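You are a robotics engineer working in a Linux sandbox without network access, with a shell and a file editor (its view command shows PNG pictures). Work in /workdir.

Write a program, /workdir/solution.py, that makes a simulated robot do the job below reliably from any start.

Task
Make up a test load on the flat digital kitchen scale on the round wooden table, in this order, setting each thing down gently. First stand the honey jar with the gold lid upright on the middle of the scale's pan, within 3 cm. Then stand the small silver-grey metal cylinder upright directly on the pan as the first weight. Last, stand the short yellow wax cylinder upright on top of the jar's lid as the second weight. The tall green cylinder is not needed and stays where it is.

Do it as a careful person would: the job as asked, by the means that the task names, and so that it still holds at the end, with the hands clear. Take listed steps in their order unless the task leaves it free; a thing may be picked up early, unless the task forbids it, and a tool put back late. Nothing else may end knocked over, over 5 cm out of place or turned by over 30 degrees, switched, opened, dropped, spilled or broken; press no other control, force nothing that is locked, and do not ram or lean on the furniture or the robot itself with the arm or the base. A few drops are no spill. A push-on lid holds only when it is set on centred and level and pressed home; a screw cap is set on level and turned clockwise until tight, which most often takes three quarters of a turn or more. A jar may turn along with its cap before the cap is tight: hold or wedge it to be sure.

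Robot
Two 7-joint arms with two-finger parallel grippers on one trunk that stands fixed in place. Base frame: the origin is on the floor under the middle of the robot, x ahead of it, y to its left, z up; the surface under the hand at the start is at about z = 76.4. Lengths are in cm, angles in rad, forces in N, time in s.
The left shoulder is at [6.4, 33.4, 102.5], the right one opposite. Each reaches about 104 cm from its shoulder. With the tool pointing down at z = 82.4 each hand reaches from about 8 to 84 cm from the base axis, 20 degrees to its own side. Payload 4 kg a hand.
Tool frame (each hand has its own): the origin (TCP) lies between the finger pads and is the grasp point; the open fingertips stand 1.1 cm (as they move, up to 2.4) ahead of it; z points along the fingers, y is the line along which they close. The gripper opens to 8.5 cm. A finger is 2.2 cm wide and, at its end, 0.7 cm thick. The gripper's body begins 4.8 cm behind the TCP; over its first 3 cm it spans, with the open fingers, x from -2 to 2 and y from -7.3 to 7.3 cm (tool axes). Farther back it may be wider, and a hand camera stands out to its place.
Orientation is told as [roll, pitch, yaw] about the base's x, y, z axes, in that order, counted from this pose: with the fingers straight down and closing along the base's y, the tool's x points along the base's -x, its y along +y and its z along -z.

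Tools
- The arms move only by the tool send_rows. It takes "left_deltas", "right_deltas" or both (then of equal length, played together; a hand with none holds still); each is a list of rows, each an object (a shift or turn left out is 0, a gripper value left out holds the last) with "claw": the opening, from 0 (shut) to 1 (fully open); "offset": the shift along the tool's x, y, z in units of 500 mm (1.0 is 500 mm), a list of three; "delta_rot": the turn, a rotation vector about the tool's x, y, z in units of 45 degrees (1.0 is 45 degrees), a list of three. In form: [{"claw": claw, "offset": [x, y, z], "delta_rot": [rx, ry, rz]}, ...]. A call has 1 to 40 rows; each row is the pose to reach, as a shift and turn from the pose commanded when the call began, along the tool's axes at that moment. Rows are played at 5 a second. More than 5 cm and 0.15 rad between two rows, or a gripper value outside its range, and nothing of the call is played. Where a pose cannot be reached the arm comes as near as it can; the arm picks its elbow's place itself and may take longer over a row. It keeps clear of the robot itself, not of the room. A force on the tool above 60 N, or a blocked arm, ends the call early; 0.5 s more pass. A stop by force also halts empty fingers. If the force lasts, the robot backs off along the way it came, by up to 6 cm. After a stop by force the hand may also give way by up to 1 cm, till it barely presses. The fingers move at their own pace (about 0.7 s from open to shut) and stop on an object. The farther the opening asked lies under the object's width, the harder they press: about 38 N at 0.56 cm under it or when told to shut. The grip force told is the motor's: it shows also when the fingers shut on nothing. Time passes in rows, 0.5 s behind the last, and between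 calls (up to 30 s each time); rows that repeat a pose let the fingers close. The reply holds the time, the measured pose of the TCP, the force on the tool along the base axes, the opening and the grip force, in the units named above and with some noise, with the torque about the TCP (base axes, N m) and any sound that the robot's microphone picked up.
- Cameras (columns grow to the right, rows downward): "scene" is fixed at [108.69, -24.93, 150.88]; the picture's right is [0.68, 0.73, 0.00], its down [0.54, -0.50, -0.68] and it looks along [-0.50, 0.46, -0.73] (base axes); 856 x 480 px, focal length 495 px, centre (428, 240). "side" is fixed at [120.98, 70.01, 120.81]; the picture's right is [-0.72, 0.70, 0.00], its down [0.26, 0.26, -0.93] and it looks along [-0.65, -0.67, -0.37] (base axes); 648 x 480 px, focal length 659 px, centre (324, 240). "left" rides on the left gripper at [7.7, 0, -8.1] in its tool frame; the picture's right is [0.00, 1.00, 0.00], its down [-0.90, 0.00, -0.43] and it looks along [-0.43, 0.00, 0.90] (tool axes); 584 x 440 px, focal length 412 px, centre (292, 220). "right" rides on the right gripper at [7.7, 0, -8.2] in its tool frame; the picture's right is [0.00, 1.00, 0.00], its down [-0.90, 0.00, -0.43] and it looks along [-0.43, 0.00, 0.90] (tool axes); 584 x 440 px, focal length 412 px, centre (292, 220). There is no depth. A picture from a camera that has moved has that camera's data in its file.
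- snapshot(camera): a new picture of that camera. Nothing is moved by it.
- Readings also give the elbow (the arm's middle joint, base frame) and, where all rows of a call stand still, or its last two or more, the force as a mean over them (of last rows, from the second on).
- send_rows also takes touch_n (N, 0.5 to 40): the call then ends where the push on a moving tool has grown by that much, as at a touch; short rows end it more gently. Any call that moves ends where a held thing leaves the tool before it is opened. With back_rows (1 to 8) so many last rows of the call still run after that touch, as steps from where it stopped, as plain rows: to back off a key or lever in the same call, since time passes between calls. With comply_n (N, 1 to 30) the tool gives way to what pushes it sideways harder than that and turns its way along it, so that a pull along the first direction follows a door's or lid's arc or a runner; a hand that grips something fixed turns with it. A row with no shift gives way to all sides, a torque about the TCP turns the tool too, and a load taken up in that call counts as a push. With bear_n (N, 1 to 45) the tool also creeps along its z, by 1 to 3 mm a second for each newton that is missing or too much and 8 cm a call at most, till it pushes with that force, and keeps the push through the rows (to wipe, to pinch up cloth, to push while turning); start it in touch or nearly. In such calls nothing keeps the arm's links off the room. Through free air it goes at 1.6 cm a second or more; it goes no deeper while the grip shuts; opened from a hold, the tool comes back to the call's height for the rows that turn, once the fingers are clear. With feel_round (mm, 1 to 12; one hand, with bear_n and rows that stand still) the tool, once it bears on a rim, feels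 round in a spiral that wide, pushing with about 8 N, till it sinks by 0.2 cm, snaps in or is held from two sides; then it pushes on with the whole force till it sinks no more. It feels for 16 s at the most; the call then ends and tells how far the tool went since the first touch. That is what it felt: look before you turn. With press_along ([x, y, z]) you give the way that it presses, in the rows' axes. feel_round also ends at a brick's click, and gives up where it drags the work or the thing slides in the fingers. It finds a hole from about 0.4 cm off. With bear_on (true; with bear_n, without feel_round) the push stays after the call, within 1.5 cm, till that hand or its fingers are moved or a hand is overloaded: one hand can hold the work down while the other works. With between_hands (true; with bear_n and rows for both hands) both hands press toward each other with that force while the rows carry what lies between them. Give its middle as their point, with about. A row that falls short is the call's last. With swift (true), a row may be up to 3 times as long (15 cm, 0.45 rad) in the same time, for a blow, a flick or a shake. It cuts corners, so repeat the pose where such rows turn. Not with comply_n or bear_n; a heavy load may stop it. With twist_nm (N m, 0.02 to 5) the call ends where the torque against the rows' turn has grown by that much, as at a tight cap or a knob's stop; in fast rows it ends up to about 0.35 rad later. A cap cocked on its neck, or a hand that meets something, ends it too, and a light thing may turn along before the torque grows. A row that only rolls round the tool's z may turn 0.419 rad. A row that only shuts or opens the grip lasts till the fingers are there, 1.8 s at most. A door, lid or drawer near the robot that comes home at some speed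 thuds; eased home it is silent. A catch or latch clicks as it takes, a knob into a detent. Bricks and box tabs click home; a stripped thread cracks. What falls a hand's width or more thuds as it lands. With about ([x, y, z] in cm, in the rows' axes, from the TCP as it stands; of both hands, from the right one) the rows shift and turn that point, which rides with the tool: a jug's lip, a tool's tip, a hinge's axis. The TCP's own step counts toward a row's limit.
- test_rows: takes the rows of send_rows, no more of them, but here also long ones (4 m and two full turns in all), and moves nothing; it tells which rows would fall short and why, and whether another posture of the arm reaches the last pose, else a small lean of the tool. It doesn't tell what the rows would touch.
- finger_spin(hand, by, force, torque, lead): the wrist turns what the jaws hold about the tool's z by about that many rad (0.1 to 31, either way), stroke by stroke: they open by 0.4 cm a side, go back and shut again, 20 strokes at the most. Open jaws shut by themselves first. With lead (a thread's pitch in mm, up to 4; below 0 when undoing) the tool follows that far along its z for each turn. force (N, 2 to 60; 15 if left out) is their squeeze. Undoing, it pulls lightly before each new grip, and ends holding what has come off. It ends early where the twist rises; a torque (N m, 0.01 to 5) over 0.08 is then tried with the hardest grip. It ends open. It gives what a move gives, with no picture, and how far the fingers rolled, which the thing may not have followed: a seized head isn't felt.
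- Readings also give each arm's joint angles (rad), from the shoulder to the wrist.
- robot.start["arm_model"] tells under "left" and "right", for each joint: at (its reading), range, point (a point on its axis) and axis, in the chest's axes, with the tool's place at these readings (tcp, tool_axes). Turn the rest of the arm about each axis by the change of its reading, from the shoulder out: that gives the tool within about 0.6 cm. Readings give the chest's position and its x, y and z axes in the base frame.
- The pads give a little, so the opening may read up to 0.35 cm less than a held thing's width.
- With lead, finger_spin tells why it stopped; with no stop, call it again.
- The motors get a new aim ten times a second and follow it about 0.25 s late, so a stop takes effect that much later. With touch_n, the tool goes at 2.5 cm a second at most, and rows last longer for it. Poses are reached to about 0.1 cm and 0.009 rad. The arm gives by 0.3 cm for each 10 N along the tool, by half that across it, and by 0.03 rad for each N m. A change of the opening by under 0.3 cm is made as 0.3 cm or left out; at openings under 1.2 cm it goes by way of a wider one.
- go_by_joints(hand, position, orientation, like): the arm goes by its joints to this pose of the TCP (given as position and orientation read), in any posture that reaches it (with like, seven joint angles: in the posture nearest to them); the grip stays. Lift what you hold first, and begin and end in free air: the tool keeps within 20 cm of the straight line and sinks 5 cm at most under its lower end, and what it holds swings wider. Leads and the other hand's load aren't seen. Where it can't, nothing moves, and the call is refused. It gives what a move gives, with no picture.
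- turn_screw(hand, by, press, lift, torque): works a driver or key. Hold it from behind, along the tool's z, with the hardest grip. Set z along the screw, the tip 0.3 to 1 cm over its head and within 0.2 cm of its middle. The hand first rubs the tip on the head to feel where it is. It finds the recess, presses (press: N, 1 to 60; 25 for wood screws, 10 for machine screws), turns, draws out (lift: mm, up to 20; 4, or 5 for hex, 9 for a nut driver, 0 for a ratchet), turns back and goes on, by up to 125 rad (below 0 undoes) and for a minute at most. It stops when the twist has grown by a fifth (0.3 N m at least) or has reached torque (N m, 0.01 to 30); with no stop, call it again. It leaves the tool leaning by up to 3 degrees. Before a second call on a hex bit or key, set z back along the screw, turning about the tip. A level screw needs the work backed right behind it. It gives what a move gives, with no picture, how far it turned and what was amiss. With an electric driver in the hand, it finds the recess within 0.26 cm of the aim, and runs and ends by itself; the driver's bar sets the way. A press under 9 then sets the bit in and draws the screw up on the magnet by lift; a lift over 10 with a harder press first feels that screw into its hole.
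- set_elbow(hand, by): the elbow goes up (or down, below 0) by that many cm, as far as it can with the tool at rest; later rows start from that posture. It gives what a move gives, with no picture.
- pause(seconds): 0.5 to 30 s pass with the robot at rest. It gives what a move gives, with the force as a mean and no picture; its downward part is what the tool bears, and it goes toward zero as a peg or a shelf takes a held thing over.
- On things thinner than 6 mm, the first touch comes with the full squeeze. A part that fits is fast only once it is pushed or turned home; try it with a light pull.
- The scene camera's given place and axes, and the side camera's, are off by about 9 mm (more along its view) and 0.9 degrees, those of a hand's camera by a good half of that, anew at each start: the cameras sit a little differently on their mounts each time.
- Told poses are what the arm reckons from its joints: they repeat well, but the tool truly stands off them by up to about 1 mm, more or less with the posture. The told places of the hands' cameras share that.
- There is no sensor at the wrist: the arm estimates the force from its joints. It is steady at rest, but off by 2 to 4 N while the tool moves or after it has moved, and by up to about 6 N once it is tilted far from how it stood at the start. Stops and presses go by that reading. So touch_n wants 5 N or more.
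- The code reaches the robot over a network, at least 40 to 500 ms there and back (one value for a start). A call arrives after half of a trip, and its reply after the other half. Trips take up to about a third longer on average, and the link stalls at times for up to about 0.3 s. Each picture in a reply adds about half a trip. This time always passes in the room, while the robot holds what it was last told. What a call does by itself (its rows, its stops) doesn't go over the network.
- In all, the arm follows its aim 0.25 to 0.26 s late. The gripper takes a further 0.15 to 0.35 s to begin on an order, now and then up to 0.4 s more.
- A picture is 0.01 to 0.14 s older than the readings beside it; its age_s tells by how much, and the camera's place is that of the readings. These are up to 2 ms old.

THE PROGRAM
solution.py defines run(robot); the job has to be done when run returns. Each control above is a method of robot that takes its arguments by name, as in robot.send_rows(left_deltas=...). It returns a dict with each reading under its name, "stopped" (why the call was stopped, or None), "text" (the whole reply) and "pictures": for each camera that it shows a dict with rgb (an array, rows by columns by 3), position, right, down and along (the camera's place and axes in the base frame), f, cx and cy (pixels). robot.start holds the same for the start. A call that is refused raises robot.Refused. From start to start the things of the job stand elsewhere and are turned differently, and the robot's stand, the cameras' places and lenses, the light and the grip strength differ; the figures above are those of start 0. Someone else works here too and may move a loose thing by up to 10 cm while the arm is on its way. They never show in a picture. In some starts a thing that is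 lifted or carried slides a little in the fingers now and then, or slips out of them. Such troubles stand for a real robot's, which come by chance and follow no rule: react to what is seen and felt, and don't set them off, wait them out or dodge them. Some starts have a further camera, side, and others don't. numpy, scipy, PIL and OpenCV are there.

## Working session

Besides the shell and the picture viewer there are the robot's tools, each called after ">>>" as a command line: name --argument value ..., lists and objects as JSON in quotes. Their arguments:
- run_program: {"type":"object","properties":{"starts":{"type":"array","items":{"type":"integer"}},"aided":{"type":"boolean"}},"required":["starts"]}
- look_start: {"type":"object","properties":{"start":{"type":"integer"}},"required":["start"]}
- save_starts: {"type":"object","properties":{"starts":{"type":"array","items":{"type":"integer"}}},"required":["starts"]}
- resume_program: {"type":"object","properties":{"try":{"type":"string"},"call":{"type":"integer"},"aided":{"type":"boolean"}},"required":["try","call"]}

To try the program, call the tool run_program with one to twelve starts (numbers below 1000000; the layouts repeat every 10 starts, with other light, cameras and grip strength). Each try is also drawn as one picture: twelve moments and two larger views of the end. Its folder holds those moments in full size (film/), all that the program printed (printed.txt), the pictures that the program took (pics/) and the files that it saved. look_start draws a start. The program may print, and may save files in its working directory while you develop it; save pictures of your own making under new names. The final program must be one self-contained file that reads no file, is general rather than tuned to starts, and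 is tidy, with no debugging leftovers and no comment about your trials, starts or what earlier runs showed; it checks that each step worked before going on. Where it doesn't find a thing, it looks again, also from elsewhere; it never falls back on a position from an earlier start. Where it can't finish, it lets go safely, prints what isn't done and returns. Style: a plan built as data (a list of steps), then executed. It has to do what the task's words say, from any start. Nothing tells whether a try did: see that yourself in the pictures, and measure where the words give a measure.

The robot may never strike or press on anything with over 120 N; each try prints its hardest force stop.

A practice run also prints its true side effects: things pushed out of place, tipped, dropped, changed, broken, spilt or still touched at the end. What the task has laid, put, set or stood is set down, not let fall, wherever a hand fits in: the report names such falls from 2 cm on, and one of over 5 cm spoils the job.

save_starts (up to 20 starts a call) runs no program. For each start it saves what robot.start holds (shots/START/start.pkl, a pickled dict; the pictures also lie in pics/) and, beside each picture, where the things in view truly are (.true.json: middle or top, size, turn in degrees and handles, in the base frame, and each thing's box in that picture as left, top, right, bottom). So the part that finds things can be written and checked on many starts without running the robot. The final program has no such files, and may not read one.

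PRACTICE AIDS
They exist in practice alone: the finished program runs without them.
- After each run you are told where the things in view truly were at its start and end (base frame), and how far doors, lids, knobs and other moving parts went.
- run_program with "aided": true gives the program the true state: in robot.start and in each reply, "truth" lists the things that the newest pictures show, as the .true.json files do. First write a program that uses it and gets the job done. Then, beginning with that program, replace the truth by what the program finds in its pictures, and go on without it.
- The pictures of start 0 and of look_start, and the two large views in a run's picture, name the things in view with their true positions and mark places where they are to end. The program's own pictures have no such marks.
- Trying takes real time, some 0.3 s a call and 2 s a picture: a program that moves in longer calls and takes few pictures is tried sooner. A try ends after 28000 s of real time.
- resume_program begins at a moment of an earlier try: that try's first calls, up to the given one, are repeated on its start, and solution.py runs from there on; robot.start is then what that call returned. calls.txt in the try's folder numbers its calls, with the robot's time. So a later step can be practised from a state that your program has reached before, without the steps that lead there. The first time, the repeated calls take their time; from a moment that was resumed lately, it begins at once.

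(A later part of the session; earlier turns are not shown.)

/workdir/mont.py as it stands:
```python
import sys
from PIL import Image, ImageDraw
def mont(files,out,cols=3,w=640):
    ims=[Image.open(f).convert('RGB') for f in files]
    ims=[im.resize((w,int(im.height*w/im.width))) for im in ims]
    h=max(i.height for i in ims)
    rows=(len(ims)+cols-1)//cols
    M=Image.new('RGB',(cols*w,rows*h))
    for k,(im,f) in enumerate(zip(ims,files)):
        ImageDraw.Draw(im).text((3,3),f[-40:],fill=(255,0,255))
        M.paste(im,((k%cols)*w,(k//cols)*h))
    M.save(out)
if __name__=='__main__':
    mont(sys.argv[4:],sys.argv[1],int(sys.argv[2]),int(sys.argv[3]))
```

View /workdir/v/a.png

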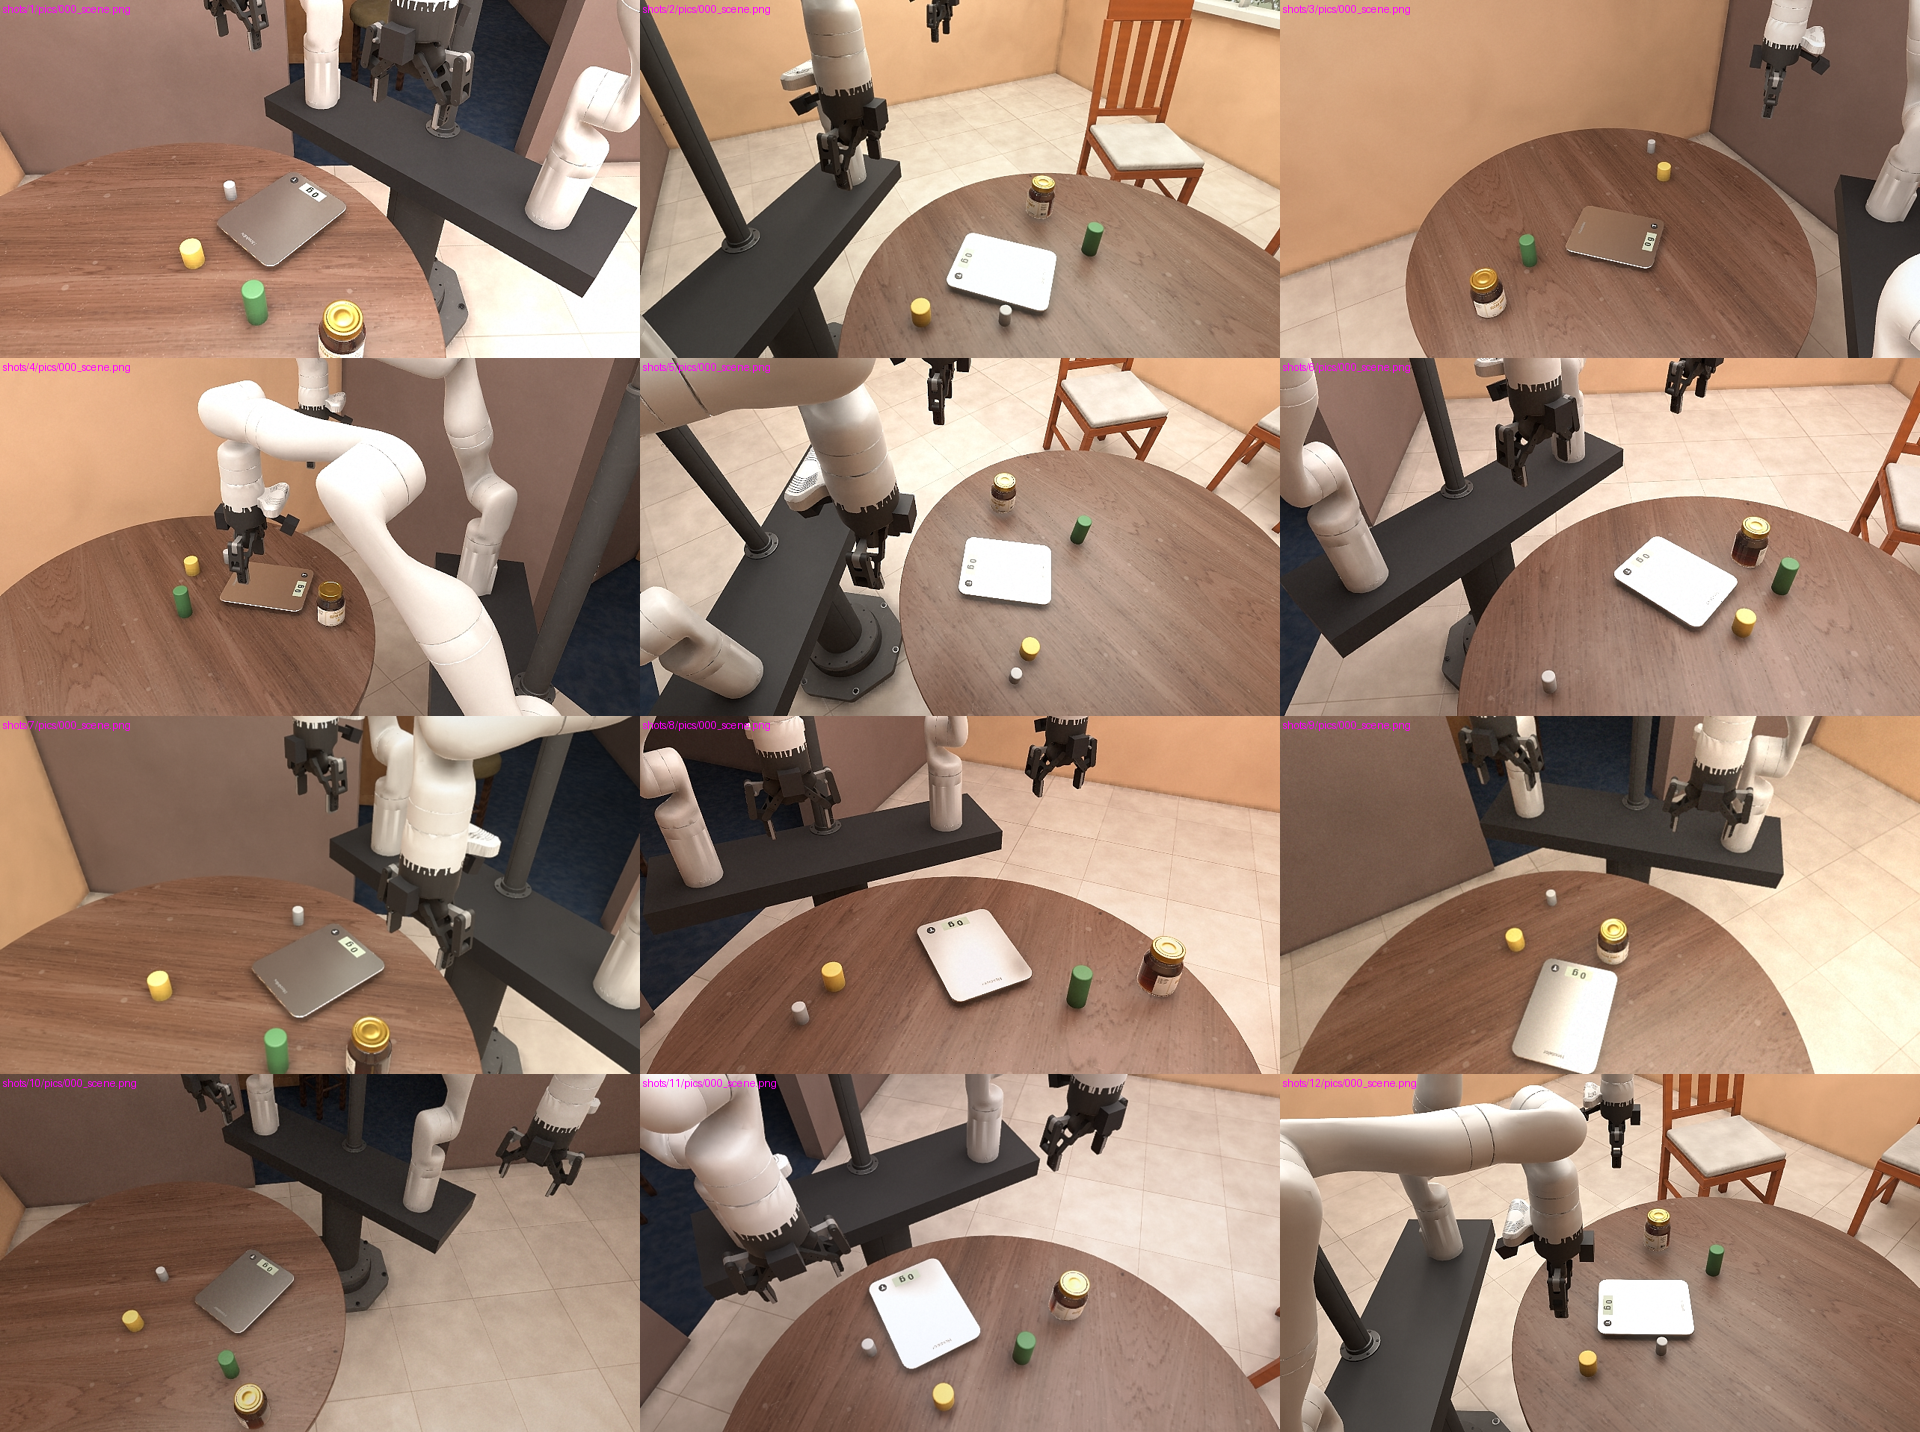

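View /workdir/v/b.png

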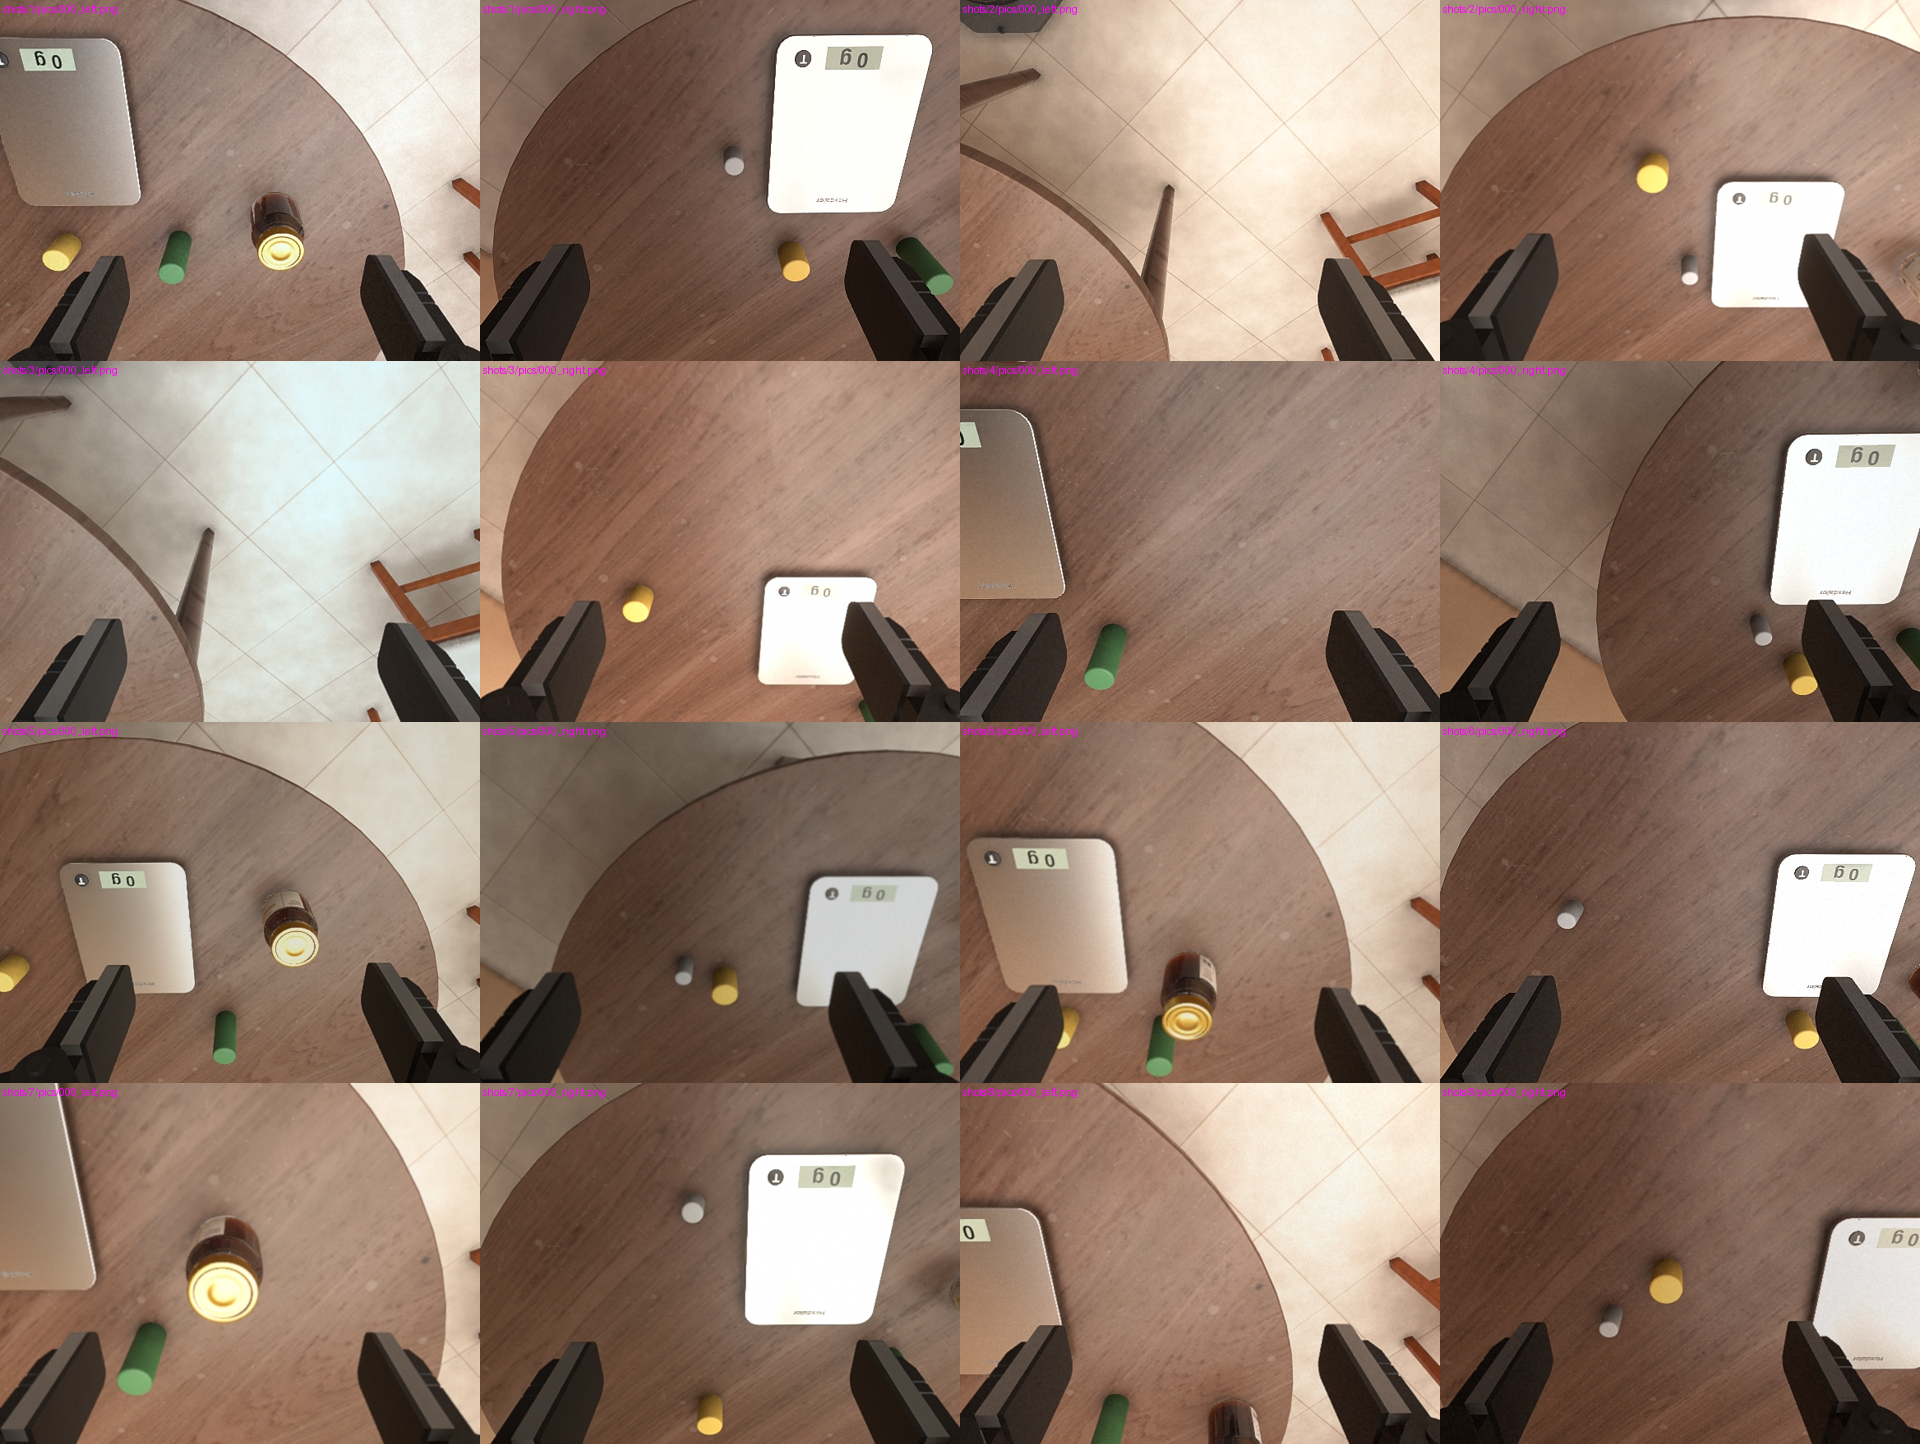

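```bash
cd /workdir; cat > solution.py <<'E'
import time, os, numpy as np
from scipy.spatial.transform import Rotation as Rot
R0=np.diag([-1.,1,-1])
def pose(r,h): return np.array(r[h+'_position']), Rot.from_euler('xyz',r[h+'_orientation']).as_matrix()@R0
def ori(az,t): return Rot.from_euler('ZY',[az,-t]).as_matrix()@np.diag([1.,-1,-1])
def rows(p0,R0_,poses,claw=None):
    out=[]
    for p,R in poses:
        d={'offset':list(R0_.T@(p-p0)/50),'delta_rot':list(Rot.from_matrix(R0_.T@R).as_rotvec()/(np.pi/4))}
        if claw is not None: d['claw']=claw
        out.append(d)
    return out
def run(robot):
    print(os.getcwd(), os.listdir('.'), [a for a in dir(robot) if not a.startswith('_')])
    r=robot.start
    print(r.get('truth'))
    kw={}
    for h,s in (('left',1),('right',-1)):
        p,R=pose(r,h)
        tgt=np.array([55,s*22,118.])
        ps=[(p+(tgt-p)*k/30, ori(np.pi*(1-k/30),np.radians(25)*k/30)) for k in range(1,31)]
        kw[h+'_deltas']=rows(p,R,ps)
    t=time.time(); x=robot.test_rows(**kw); print('TEST',time.time()-t,{k:v for k,v in x.items() if k!='pictures'})
    t=time.time(); r=robot.send_rows(**kw); print(time.time()-t, r['text'], list(r['pictures']), list(r))
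    t=time.time(); x=robot.snapshot(camera='left'); print(time.time()-t, x['text'], list(x['pictures']), list(x))
    p,R=pose(r,'left')
    x=robot.test_rows(left_deltas=rows(p,R,[(np.array([94,27,83.]),ori(0,np.radians(t))) for t in (50,45,40,35,30,25)])); print('TEST',{k:v for k,v in x.items() if k!='pictures'})
    t=time.time(); r=robot.send_rows(left_deltas=rows(p,R,[(p+[0,0,-2],R)],0.0)); print(time.time()-t, r['text'], list(r['pictures']), list(r))
    t=time.time(); r=robot.pause(seconds=1); print(time.time()-t, r['text'], list(r.get('pictures',[])), list(r))
    x=robot.snapshot(camera='left')
    x=robot.snapshot(camera='scene')
    x=robot.snapshot(camera='side')
E
```

```text
(no output)
```

>>> run_program --starts '[3]' --aided true

```text
start 3: the program ran to its end; ended at 11 s after 9 calls; force stops 0; side effects: none; picture: runs/002_start3/film.png
truly, at the start (base frame, cm): honey jar middle [94.1, 27.4, 81.2], turned -109.0 degrees; kitchen scale pan top [74.6, 0.0, 78.2], turned -90.0 degrees; solder ingot middle [72.4, -38.9, 78.4], turned 157.0 degrees; cake of wax middle [66.2, -27.5, 78.6], turned 106.0 degrees; lid middle [94.1, 27.4, 85.6], turned -109.0 degrees; kitchen scale tare button middle [64.2, -5.5, 78.3], slid to -0.0 (shut 0.0, open 0.2)
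truly, at the end (base frame, cm): honey jar middle [94.1, 27.4, 81.2], turned -109.0 degrees; kitchen scale pan top [74.6, 0.0, 78.2], turned -90.0 degrees; solder ingot middle [72.4, -38.9, 78.4], turned 157.0 degrees; cake of wax middle [66.2, -27.5, 78.6], turned 106.0 degrees; lid middle [94.1, 27.4, 85.6], turned -109.0 degrees; kitchen scale tare button middle [64.2, -5.5, 78.3], slid to -0.0 (shut 0.0, open 0.2)
truly, parts that move: kitchen scale tare button slides from 0 (shut) to 2 (open) mm: -0 at the start, -0 to -0 on the way, -0 at the end
open': [0.0, 0.2]}]}
0.8766288757324219 time_s: 8.7
left_position: [55.04, 22.06, 116.03]
left_orientation: [-0.002, 0.433, -3.142]
left_wrist_force: [0.6, 1.8, 0.8]
left_moment: [-0.26, 0.05, -0.06]
left_grip_width: 0.0
left_gripper_force: 25.8
left_joint angles: [-0.202, 0.195, -0.625, 1.405, 0.298, 1.183, -0.449]
left_elbow: [13.48, 35.2, 143.8]
right_position: [54.98, -21.97, 117.97]
right_orientation: [-0.002, 0.44, -3.14]
right_wrist_force: [-1.3, 0.5, 0.9]
right_moment: [0.15, -0.06, -0.2]
right_grip_width: 8.53
right_gripper_force: 0.0
right_joint angles: [0.199, 0.148, -0.115, 1.365, 0.154, 1.211, -0.33]
right_elbow: [12.1, -32.3, 144.1]
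left joints allow a turn about the tool's z of: [4.014, -2.618]
chest position: [0.0, -0.02, 102.47]
chest axes: [[1.0, 0.0, 0.0], [0.0, 1.0, 0.0], [0.0, 0.0, 1.0]] [] ['stopped', 'text', 'time_s', 'left_position', 'left_orientation', 'left_wrist_force', 'left_moment', 'left_grip_width', 'left_gripper_force', 'left_joint angles', 'left_elbow', 'right_position', 'right_orientation', 'right_wrist_force', 'right_moment', 'right_grip_width', 'right_gripper_force', 'right_joint angles', 'right_elbow', "left joints allow a turn about the tool's z of", 'chest position', 'chest axes', 'truth', 'pictures']
1.0031752586364746 time_s: 10.4
left_position: [55.04, 22.06, 116.03]
left_orientation: [-0.002, 0.433, -3.142]
left_wrist_force: [0.6, 1.7, 0.8]
left_mean force: [0.61, 1.77, 0.87]
left_moment: [-0.24, 0.06, -0.05]
left_grip_width: 0.0
left_gripper_force: 25.6
left_joint angles: [-0.202, 0.195, -0.625, 1.405, 0.298, 1.183, -0.449]
left_elbow: [13.48, 35.2, 143.8]
right_position: [54.98, -21.97, 117.97]
right_orientation: [-0.002, 0.44, -3.14]
right_wrist_force: [-1.3, 0.6, 0.9]
right_mean force: [-1.28, 0.47, 0.91]
right_moment: [0.15, -0.07, -0.19]
right_grip_width: 8.53
right_gripper_force: 0.0
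right_joint angles: [0.199, 0.148, -0.115, 1.365, 0.154, 1.211, -0.33]
right_elbow: [12.1, -32.3, 144.1]
chest position: [0.0, -0.02, 102.47]
chest axes: [[1.0, 0.0, 0.0], [0.0, 1.0, 0.0], [0.0, 0.0, 1.0]] [] ['stopped', 'text', 'time_s', 'left_position', 'left_orientation', 'left_wrist_force', 'left_mean force', 'left_moment', 'left_grip_width', 'left_gripper_force', 'left_joint angles', 'left_elbow', 'right_position', 'right_orientation', 'right_wrist_force', 'right_mean force', 'right_moment', 'right_grip_width', 'right_gripper_force', 'right_joint angles', 'right_elbow', 'chest position', 'chest axes', 'truth', 'pictures']
```

```bash
cd /workdir; ls -R runs/002_start3; cat runs/002_start3/calls.txt | cut -c1-200; head -c 6500 runs/002_start3/printed.txt | cut -c1-1200; cat runs/002_start3/pics/*left*.json | head -c 1500
```

```text
runs/002_start3:
calls.txt
film
film.png
pics
printed.txt
solution.py

runs/002_start3/film:
00_0s.png
01_0s.png
02_7s.png
03_7s.png
04_7s.png
05_7s.png
06_11s.png
07_11s.png
08_11s.png
09_11s.png
10_11s.png
11_11s.png

runs/002_start3/pics:
000_left.json
000_left.png
000_right.json
000_right.png
000_scene.json
000_scene.png
000_side.json
000_side.png
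004_left.json
004_left.png
008_left.json
008_left.png
009_scene.json
009_scene.png
010_side.json
010_side.png
1 0.1 s test_rows
2 6.8 s send_rows
3 7.0 s snapshot
4 7.2 s test_rows
5 8.7 s send_rows
6 10.4 s pause
7 10.6 s snapshot
8 10.8 s snapshot
9 11.1 s snapshot
/workdir/runs/002_start3 ['.link', 'solution.py', 'printed.txt', 'pics'] ['Refused', 'start']
[{'name': 'honey jar', 'centre': [94.1, 27.4, 81.2], 'size': [7.0, 7.0, 9.6], 'yaw': -109.0, 'tilt': 0, 'foot_top_z': [76.4, 86.0]}, {'name': 'kitchen scale pan', 'top': [74.6, 0.0, 78.2], 'size': [14.6, 14.0], 'yaw': -90.0}, {'name': 'solder ingot', 'centre': [72.4, -38.9, 78.4], 'size': [2.4, 2.4, 4.0], 'yaw': 157.0, 'tilt': 0, 'foot_top_z': [76.4, 80.4]}, {'name': 'cake of wax', 'centre': [66.2, -27.5, 78.6], 'size': [3.8, 3.8, 4.5], 'yaw': 106.0, 'tilt': 0, 'foot_top_z': [76.4, 80.9]}, {'name': 'lid', 'centre': [94.1, 27.4, 85.6], 'size': [6.0, 5.9, 1.4], 'yaw': -109.0, 'tilt': 0, 'foot_top_z': [84.9, 86.3]}, {'name': 'kitchen scale tare button', 'centre': [64.2, -5.5, 78.3], 'handles': [[64.2, -5.5, 78.5]], 'moves': 'slides', 'axis': [0.0, 0.0, -1.0], 'now': -0.0, 'shut_open': [0.0, 0.2]}]
TEST 1.1601641178131104 {'stopped': None, 'text': 'right hand would fall short: row 30 (row 30: joint 6, 7 at its end (1 is at the shoulder); short by 0.3 cm and 2.566 rad; another posture of the arm reaches the last pose)', 'right hand would fall short': 'row 30 (row 30: joint 6, 7 at its end (1 is at the shoulder); short by 0.3 cm and 2.566 rad; another posture of the arm reaches the last pose)', 'truth': [{'name': 'honey jar', 'centre': [94.1, 27.4, 81.2], 'size': [7.0, 7.0, 9.6], 'yaw': -109.0, 'tilt': 0, 'foot_top_z': [76.4, 86.0]}, {'name': 'kitchen scale pan', 'top': [74.6, 0.0, 78.2], 'size': [14.6, 14.0], 'yaw': -90.0},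 {'name': 'solder ingot', 'centre': [72.4, -38.9, 78.4], 'size': [2.4, 2.4, 4.0], 'yaw': 157.0, 'tilt': 0, 'foot_top_z': [76.4, 80.4]}, {'name': 'cake of wax', 'centre': [66.2, -27.5, 78.6], 'size': [3.8, 3.8, 4.5], 'yaw': 106.0, 'tilt': 0, 'foot_top_z': [76.4, 80.9]}, {'name': 'lid', 'centre': [94.1, 27.4, 85.6], 'size': [6.0, 5.9, 1.4], 'yaw': -109.0, 'tilt': 0, 'foot_top_z': [84.9, 86.3]}, {'name': 'kitchen scale tare button', 'centre': [64.2, -5.5, 78.3], 'handles': [[64.2, -5.5, 78.5]], 'moves': 'slides', 'axis': [0.0, 0.0, -1.0], 'now': -0.0, 'shut_ope
3.8781251907348633 time_s: 6.8
left_position: [55.06, 22.11, 118.07]
left_orientation: [-0.002, 0.434, -3.142]
left_wrist_force: [1.2, 3.6, 1.4]
left_moment: [-0.5, 0.11, -0.18]
left_grip_width: 8.53
left_gripper_force: 0.1
left_joint angles: [-0.201, 0.197, -0.632, 1.339, 0.297, 1.246, -0.436]
left_elbow: [13.61, 35.19, 143.82]
right_position: [54.97, -21.96, 117.99]
right_orientation: [-0.003, 0.44, 3.14]
right_wrist_force: [-1.2, 0.5, 0.9]
right_moment: [0.14, -0.06, -0.2]
right_grip_width: 8.53
right_gripper_force: 0.0
right_joint angles: [0.199, 0.148, -0.113, 1.363, 0.154, 1.211, -0.332]
right_elbow: [12.1, -32.3, 144.1]
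left joints allow a turn about the tool's z of: [4.014, -2.618]
right joints allow a turn about the tool's z of: [2.793, -3.491]
chest position: [0.0, -0.01, 102.47]
chest axes: [[1.0, 0.0, 0.0], [0.0, 1.0, -0.0001], [0.0, 0.0001, 1.0]] [] ['stopped', 'text', 'time_s', 'left_position', 'left_orientation', 'left_wrist_force', 'left_moment', 'left_grip_width', 'left_gripper_force', 'left_joint angles', 'left_elbow', 'right_position', 'right_orientation', 'right_wrist_force', 'right_moment', 'right_grip_width', 'right_gripper_force', 'right_joint angles', 'right_elbow', "left joints allow a turn about the tool's z of", "right joints allow a turn about the tool's z of", 'chest position', 'chest axes', 'truth', 'pictures']
0.864703893661499 taken ['left'] ['stopped', 'text', 'taken', 'truth', 'pictures']
TEST {'stopped': None, 'text': 'left hand would fall short: row 6 (row 6: joint 4 at its end (1 is at the shoulder); short by 0.1 cm and 0.07 rad; no clear posture reaches the last pose from here; it does with the tool turned by [0.0, -0.262, 0.0] rad about the base axes)', 'left hand would fall short': 'row 6 (row 6: joint 4 at its end (1 is at the shoulder); short by 0.1 cm and 0.07 rad; no clear posture reaches the last pose from here; it does with the tool turned by [0.0, -0.262, 0.0] rad about the base axes)', 'truth': [{'name': 'honey jar', 'centre': [94.1, 27.4, 81.2], 'size': [7.0, 7.0, 9.6], 'yaw': -109.0, 'tilt': 0, 'foot_top_z': [76.4, 86.0]}, {'name': 'kitchen scale pan', 'top': [74.6, 0.0, 78.2], 'size': [14.6, 14.0], 'yaw': -90.0}, {'name': 'solder ingot', 'centre': [72.4, -38.9, 78.4], 'size': [2.4, 2.4, 4.0], 'yaw': 157.0, 'tilt': 0, 'foot_top_z': [76.4, 80.4]}, {'name': 'cake of wax', 'centre': [66.2, -27.5, 78.6], 'size': [3.8, 3.8, 4.5], 'yaw': 106.0, 'tilt':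 0, 'foot_top_z': [76.4, 80.9]}, {'name': 'lid', 'centre': [94.1, 27.4, 85.6], 'size': [6.0, 5.9, 1.4], 'yaw': -109.0, 'tilt': 0, 'foot_top_z': [84.9, 86.3]}, {'name': 'kitchen scale tare button', 'centre': [
0.8766288757324219 time_s: 8.7
left_position: [55.04, 22.06, 116.03]
left_orientation: [-0.002, 0.433, -3.142]
left_wrist_force: [0.6, 1.8, 0.8]
left_moment: [-0.26, 0.05, -0.06]
left_grip_width: 0.0
left_gripper_force: 25.8
left_joint angles: [-0.202, 0.195, -0.625, 1.405, 0.298, 1.183, -0.449]
left_elbow: [13.48, 35.2, 143.8]
right_position: [54.98, -21.97, 117.97]
right_orientation: [-0.002, 0.44, -3.14]
right_wrist_force: [-1.3, 0.5, 0.9]
right_moment: [0.15, -0.06, -0.2]
right_grip_width: 8.53
right_gripper_force: 0.0
right_joint angles: [0.199, 0.148, -0.115, 1.365, 0.154, 1.211, -0.33]
right_elbow: [12.1, -32.3, 144.1]
left joints allow a turn about the tool's z of: [4.014, -2.618]
chest position: [0.0, -0.02, 102.47]
chest axes: [[1.0, 0.0, 0.0], [0.0, 1.0, 0.0], [0.0, 0.0, 1.0]] [] ['stopped', 'text', 'time_s', 'left_position', 'left_orientation', 'left_wrist_force', 'left_moment', 'left_grip_width', 'left_gripper_force', 'left_joint angles', 'left_elbow', 'right_position', 'right_orientation', 'right_wrist_force', 'right_moment', 'right_grip_width', 'right_gripper_force', 'right_joint angles', 'right_elbow', "left joints allow a turn about the tool's z of", 'chest position', 'chest axes', 'truth', 'pictures']
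1.0031752586364746 time_s: 10.4
left_position: [55.04, 22.06, 116.03]
left_orientation: [-0.002, 0.433, -3.142]
left_wrist_force: [0.6, 1.7, 0.8]
left_mean force: [0.61, 1.77, 0.87]
left_moment: [-0.24, 0.06, -0.05]
left_grip_width: 0.0
left_gripper_force: 25.6
left_joint angles: [-0.202, 0.195, -0.625, 1.405, 0.298, 1.183, -0.449]
left_elbow: [13.48, 35.2, 
{"position": [24.16, 56.18, 115.18], "right": [0.0022, 1.0, -0.0003], "down": [0.9034, -0.0019, 0.4287], "along": [0.4287, -0.0012, -0.9034], "f": 412.3, "cx": 292.0, "cy": 220.0, "age_s": 0.086}{"position": [58.6, 21.95, 128.74], "right": [-0.0023, -1.0, -0.0024], "down": [-0.9999, 0.0023, 0.0126], "along": [-0.0125, 0.0026, -0.9999], "f": 412.3, "cx": 292.0, "cy": 220.0, "age_s": 0.098}{"position": [58.55, 21.94, 126.68], "right": [-0.0001, -1.0, -0.0028], "down": [-0.9999, 0.0001, 0.0133], "along": [-0.0133, 0.0028, -0.9999], "f": 412.3, "cx": 292.0, "cy": 220.0, "age_s": 0.096}
```

```bash
cd /workdir; python3 mont.py v/a.png 2 800 runs/002_start3/pics/{004_left,008_left,009_scene,010_side}.png
```

```text
(no output)
```

View /workdir/v/a.png

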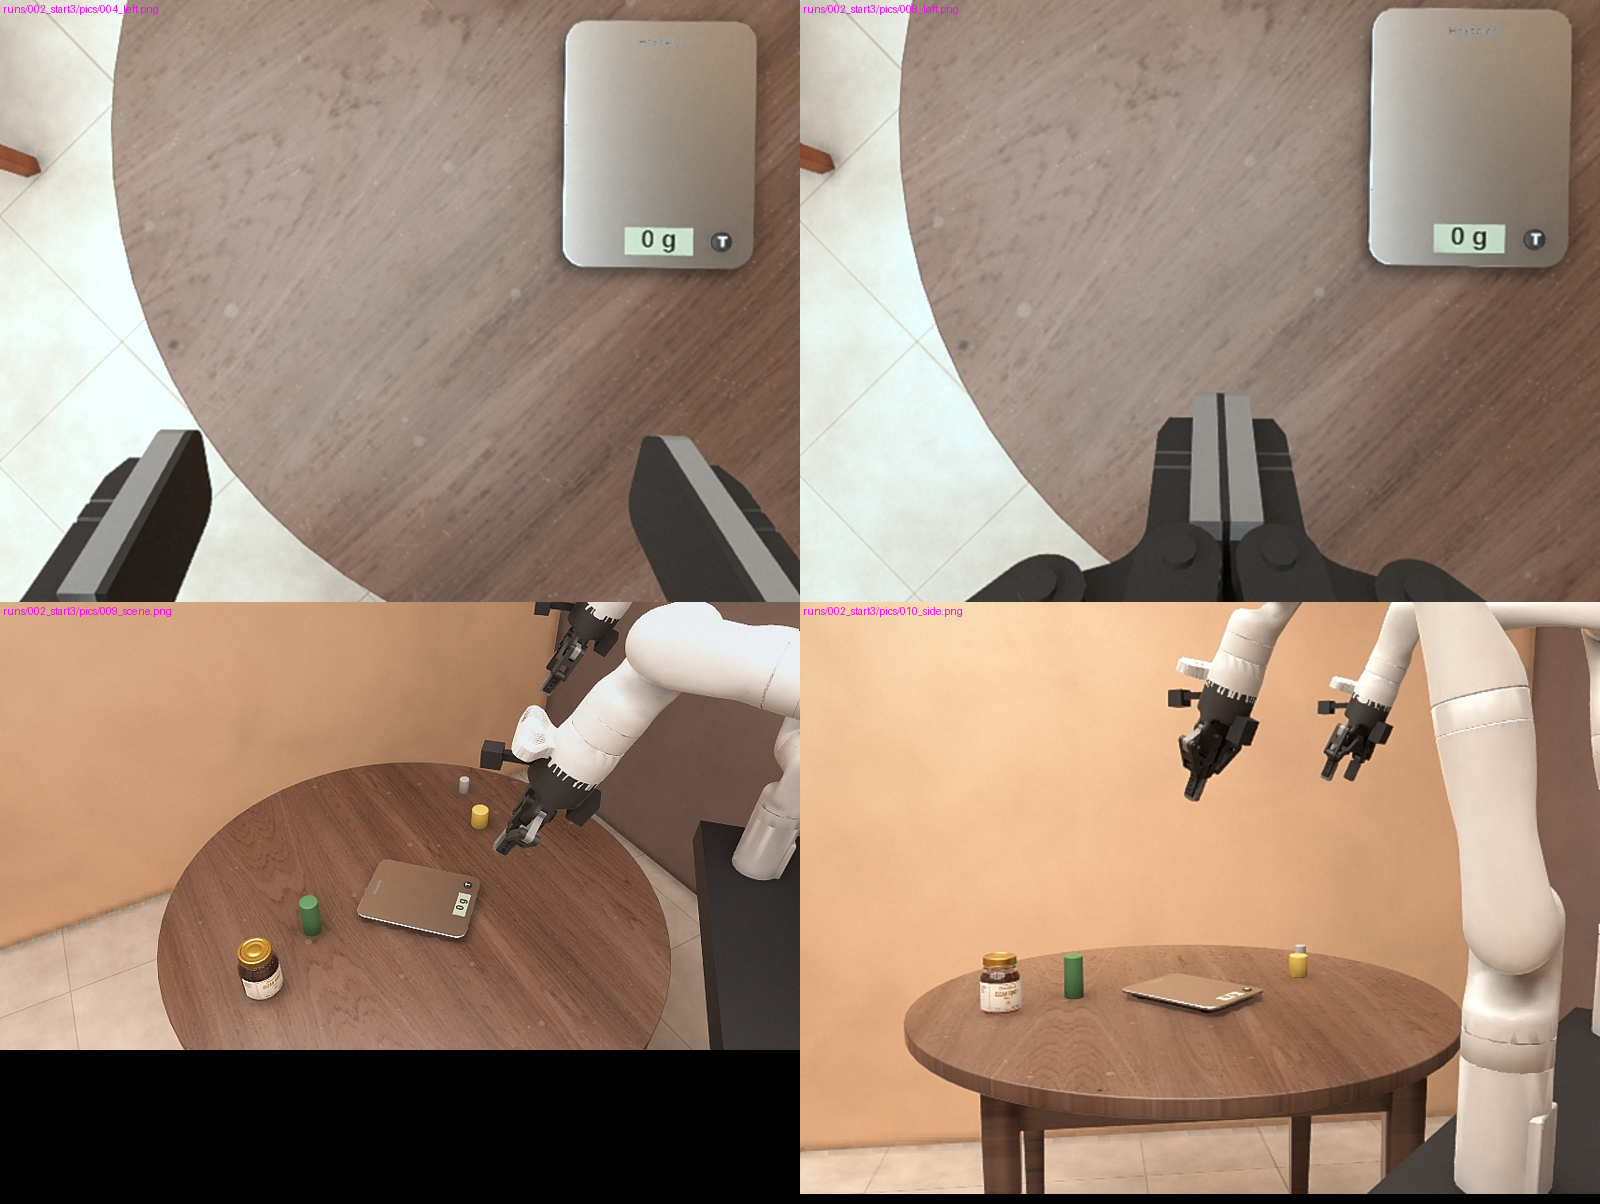

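```bash
cd /workdir; cat > g.py <<'E'
import json,numpy as np,cv2
from scipy.spatial.transform import Rotation as Rot
R0=np.diag([-1.,1,-1])
outs=[]
for name,p,o in (('010_side',[55.04,22.06,116.03],[-0.002,0.433,-3.142]),('009_scene',[55.04,22.06,116.03],[-0.002,0.433,-3.142])):
    c=json.load(open(f'runs/002_start3/pics/{name}.json')); im=cv2.imread(f'runs/002_start3/pics/{name}.png')
    R=Rot.from_euler('xyz',o).as_matrix()@R0
    def pr(P):
        d=np.array(p)+R@np.array(P,float)-c['position']; z=d@c['along']
        return np.array([c['cx']+c['f']*(d@c['right'])/z,c['cy']+c['f']*(d@c['down'])/z])
    m=pr([0,0,-9]).astype(int); x0,y0=max(m[0]-110,0),max(m[1]-110,0); S=4
    cr=cv2.resize(im[y0:y0+220,x0:x0+220],None,fx=S,fy=S,interpolation=cv2.INTER_CUBIC)
    cr=(255*(cr/255.)**0.6).astype(np.uint8)
    for x in range(-8,13,4):
        for z in range(-24,5,4):
            q=((pr([x,0,z])-[x0,y0])*S).astype(int); cv2.circle(cr,tuple(map(int,q)),3,(0,255,0),-1); cv2.putText(cr,f'{x},{z}',tuple(map(int,q+4)),0,0.4,(255,0,0))
    outs.append(cr)
cv2.imwrite('v/a.png',np.hstack(outs))
E
python3 g.py
```

```text
(no output)
```

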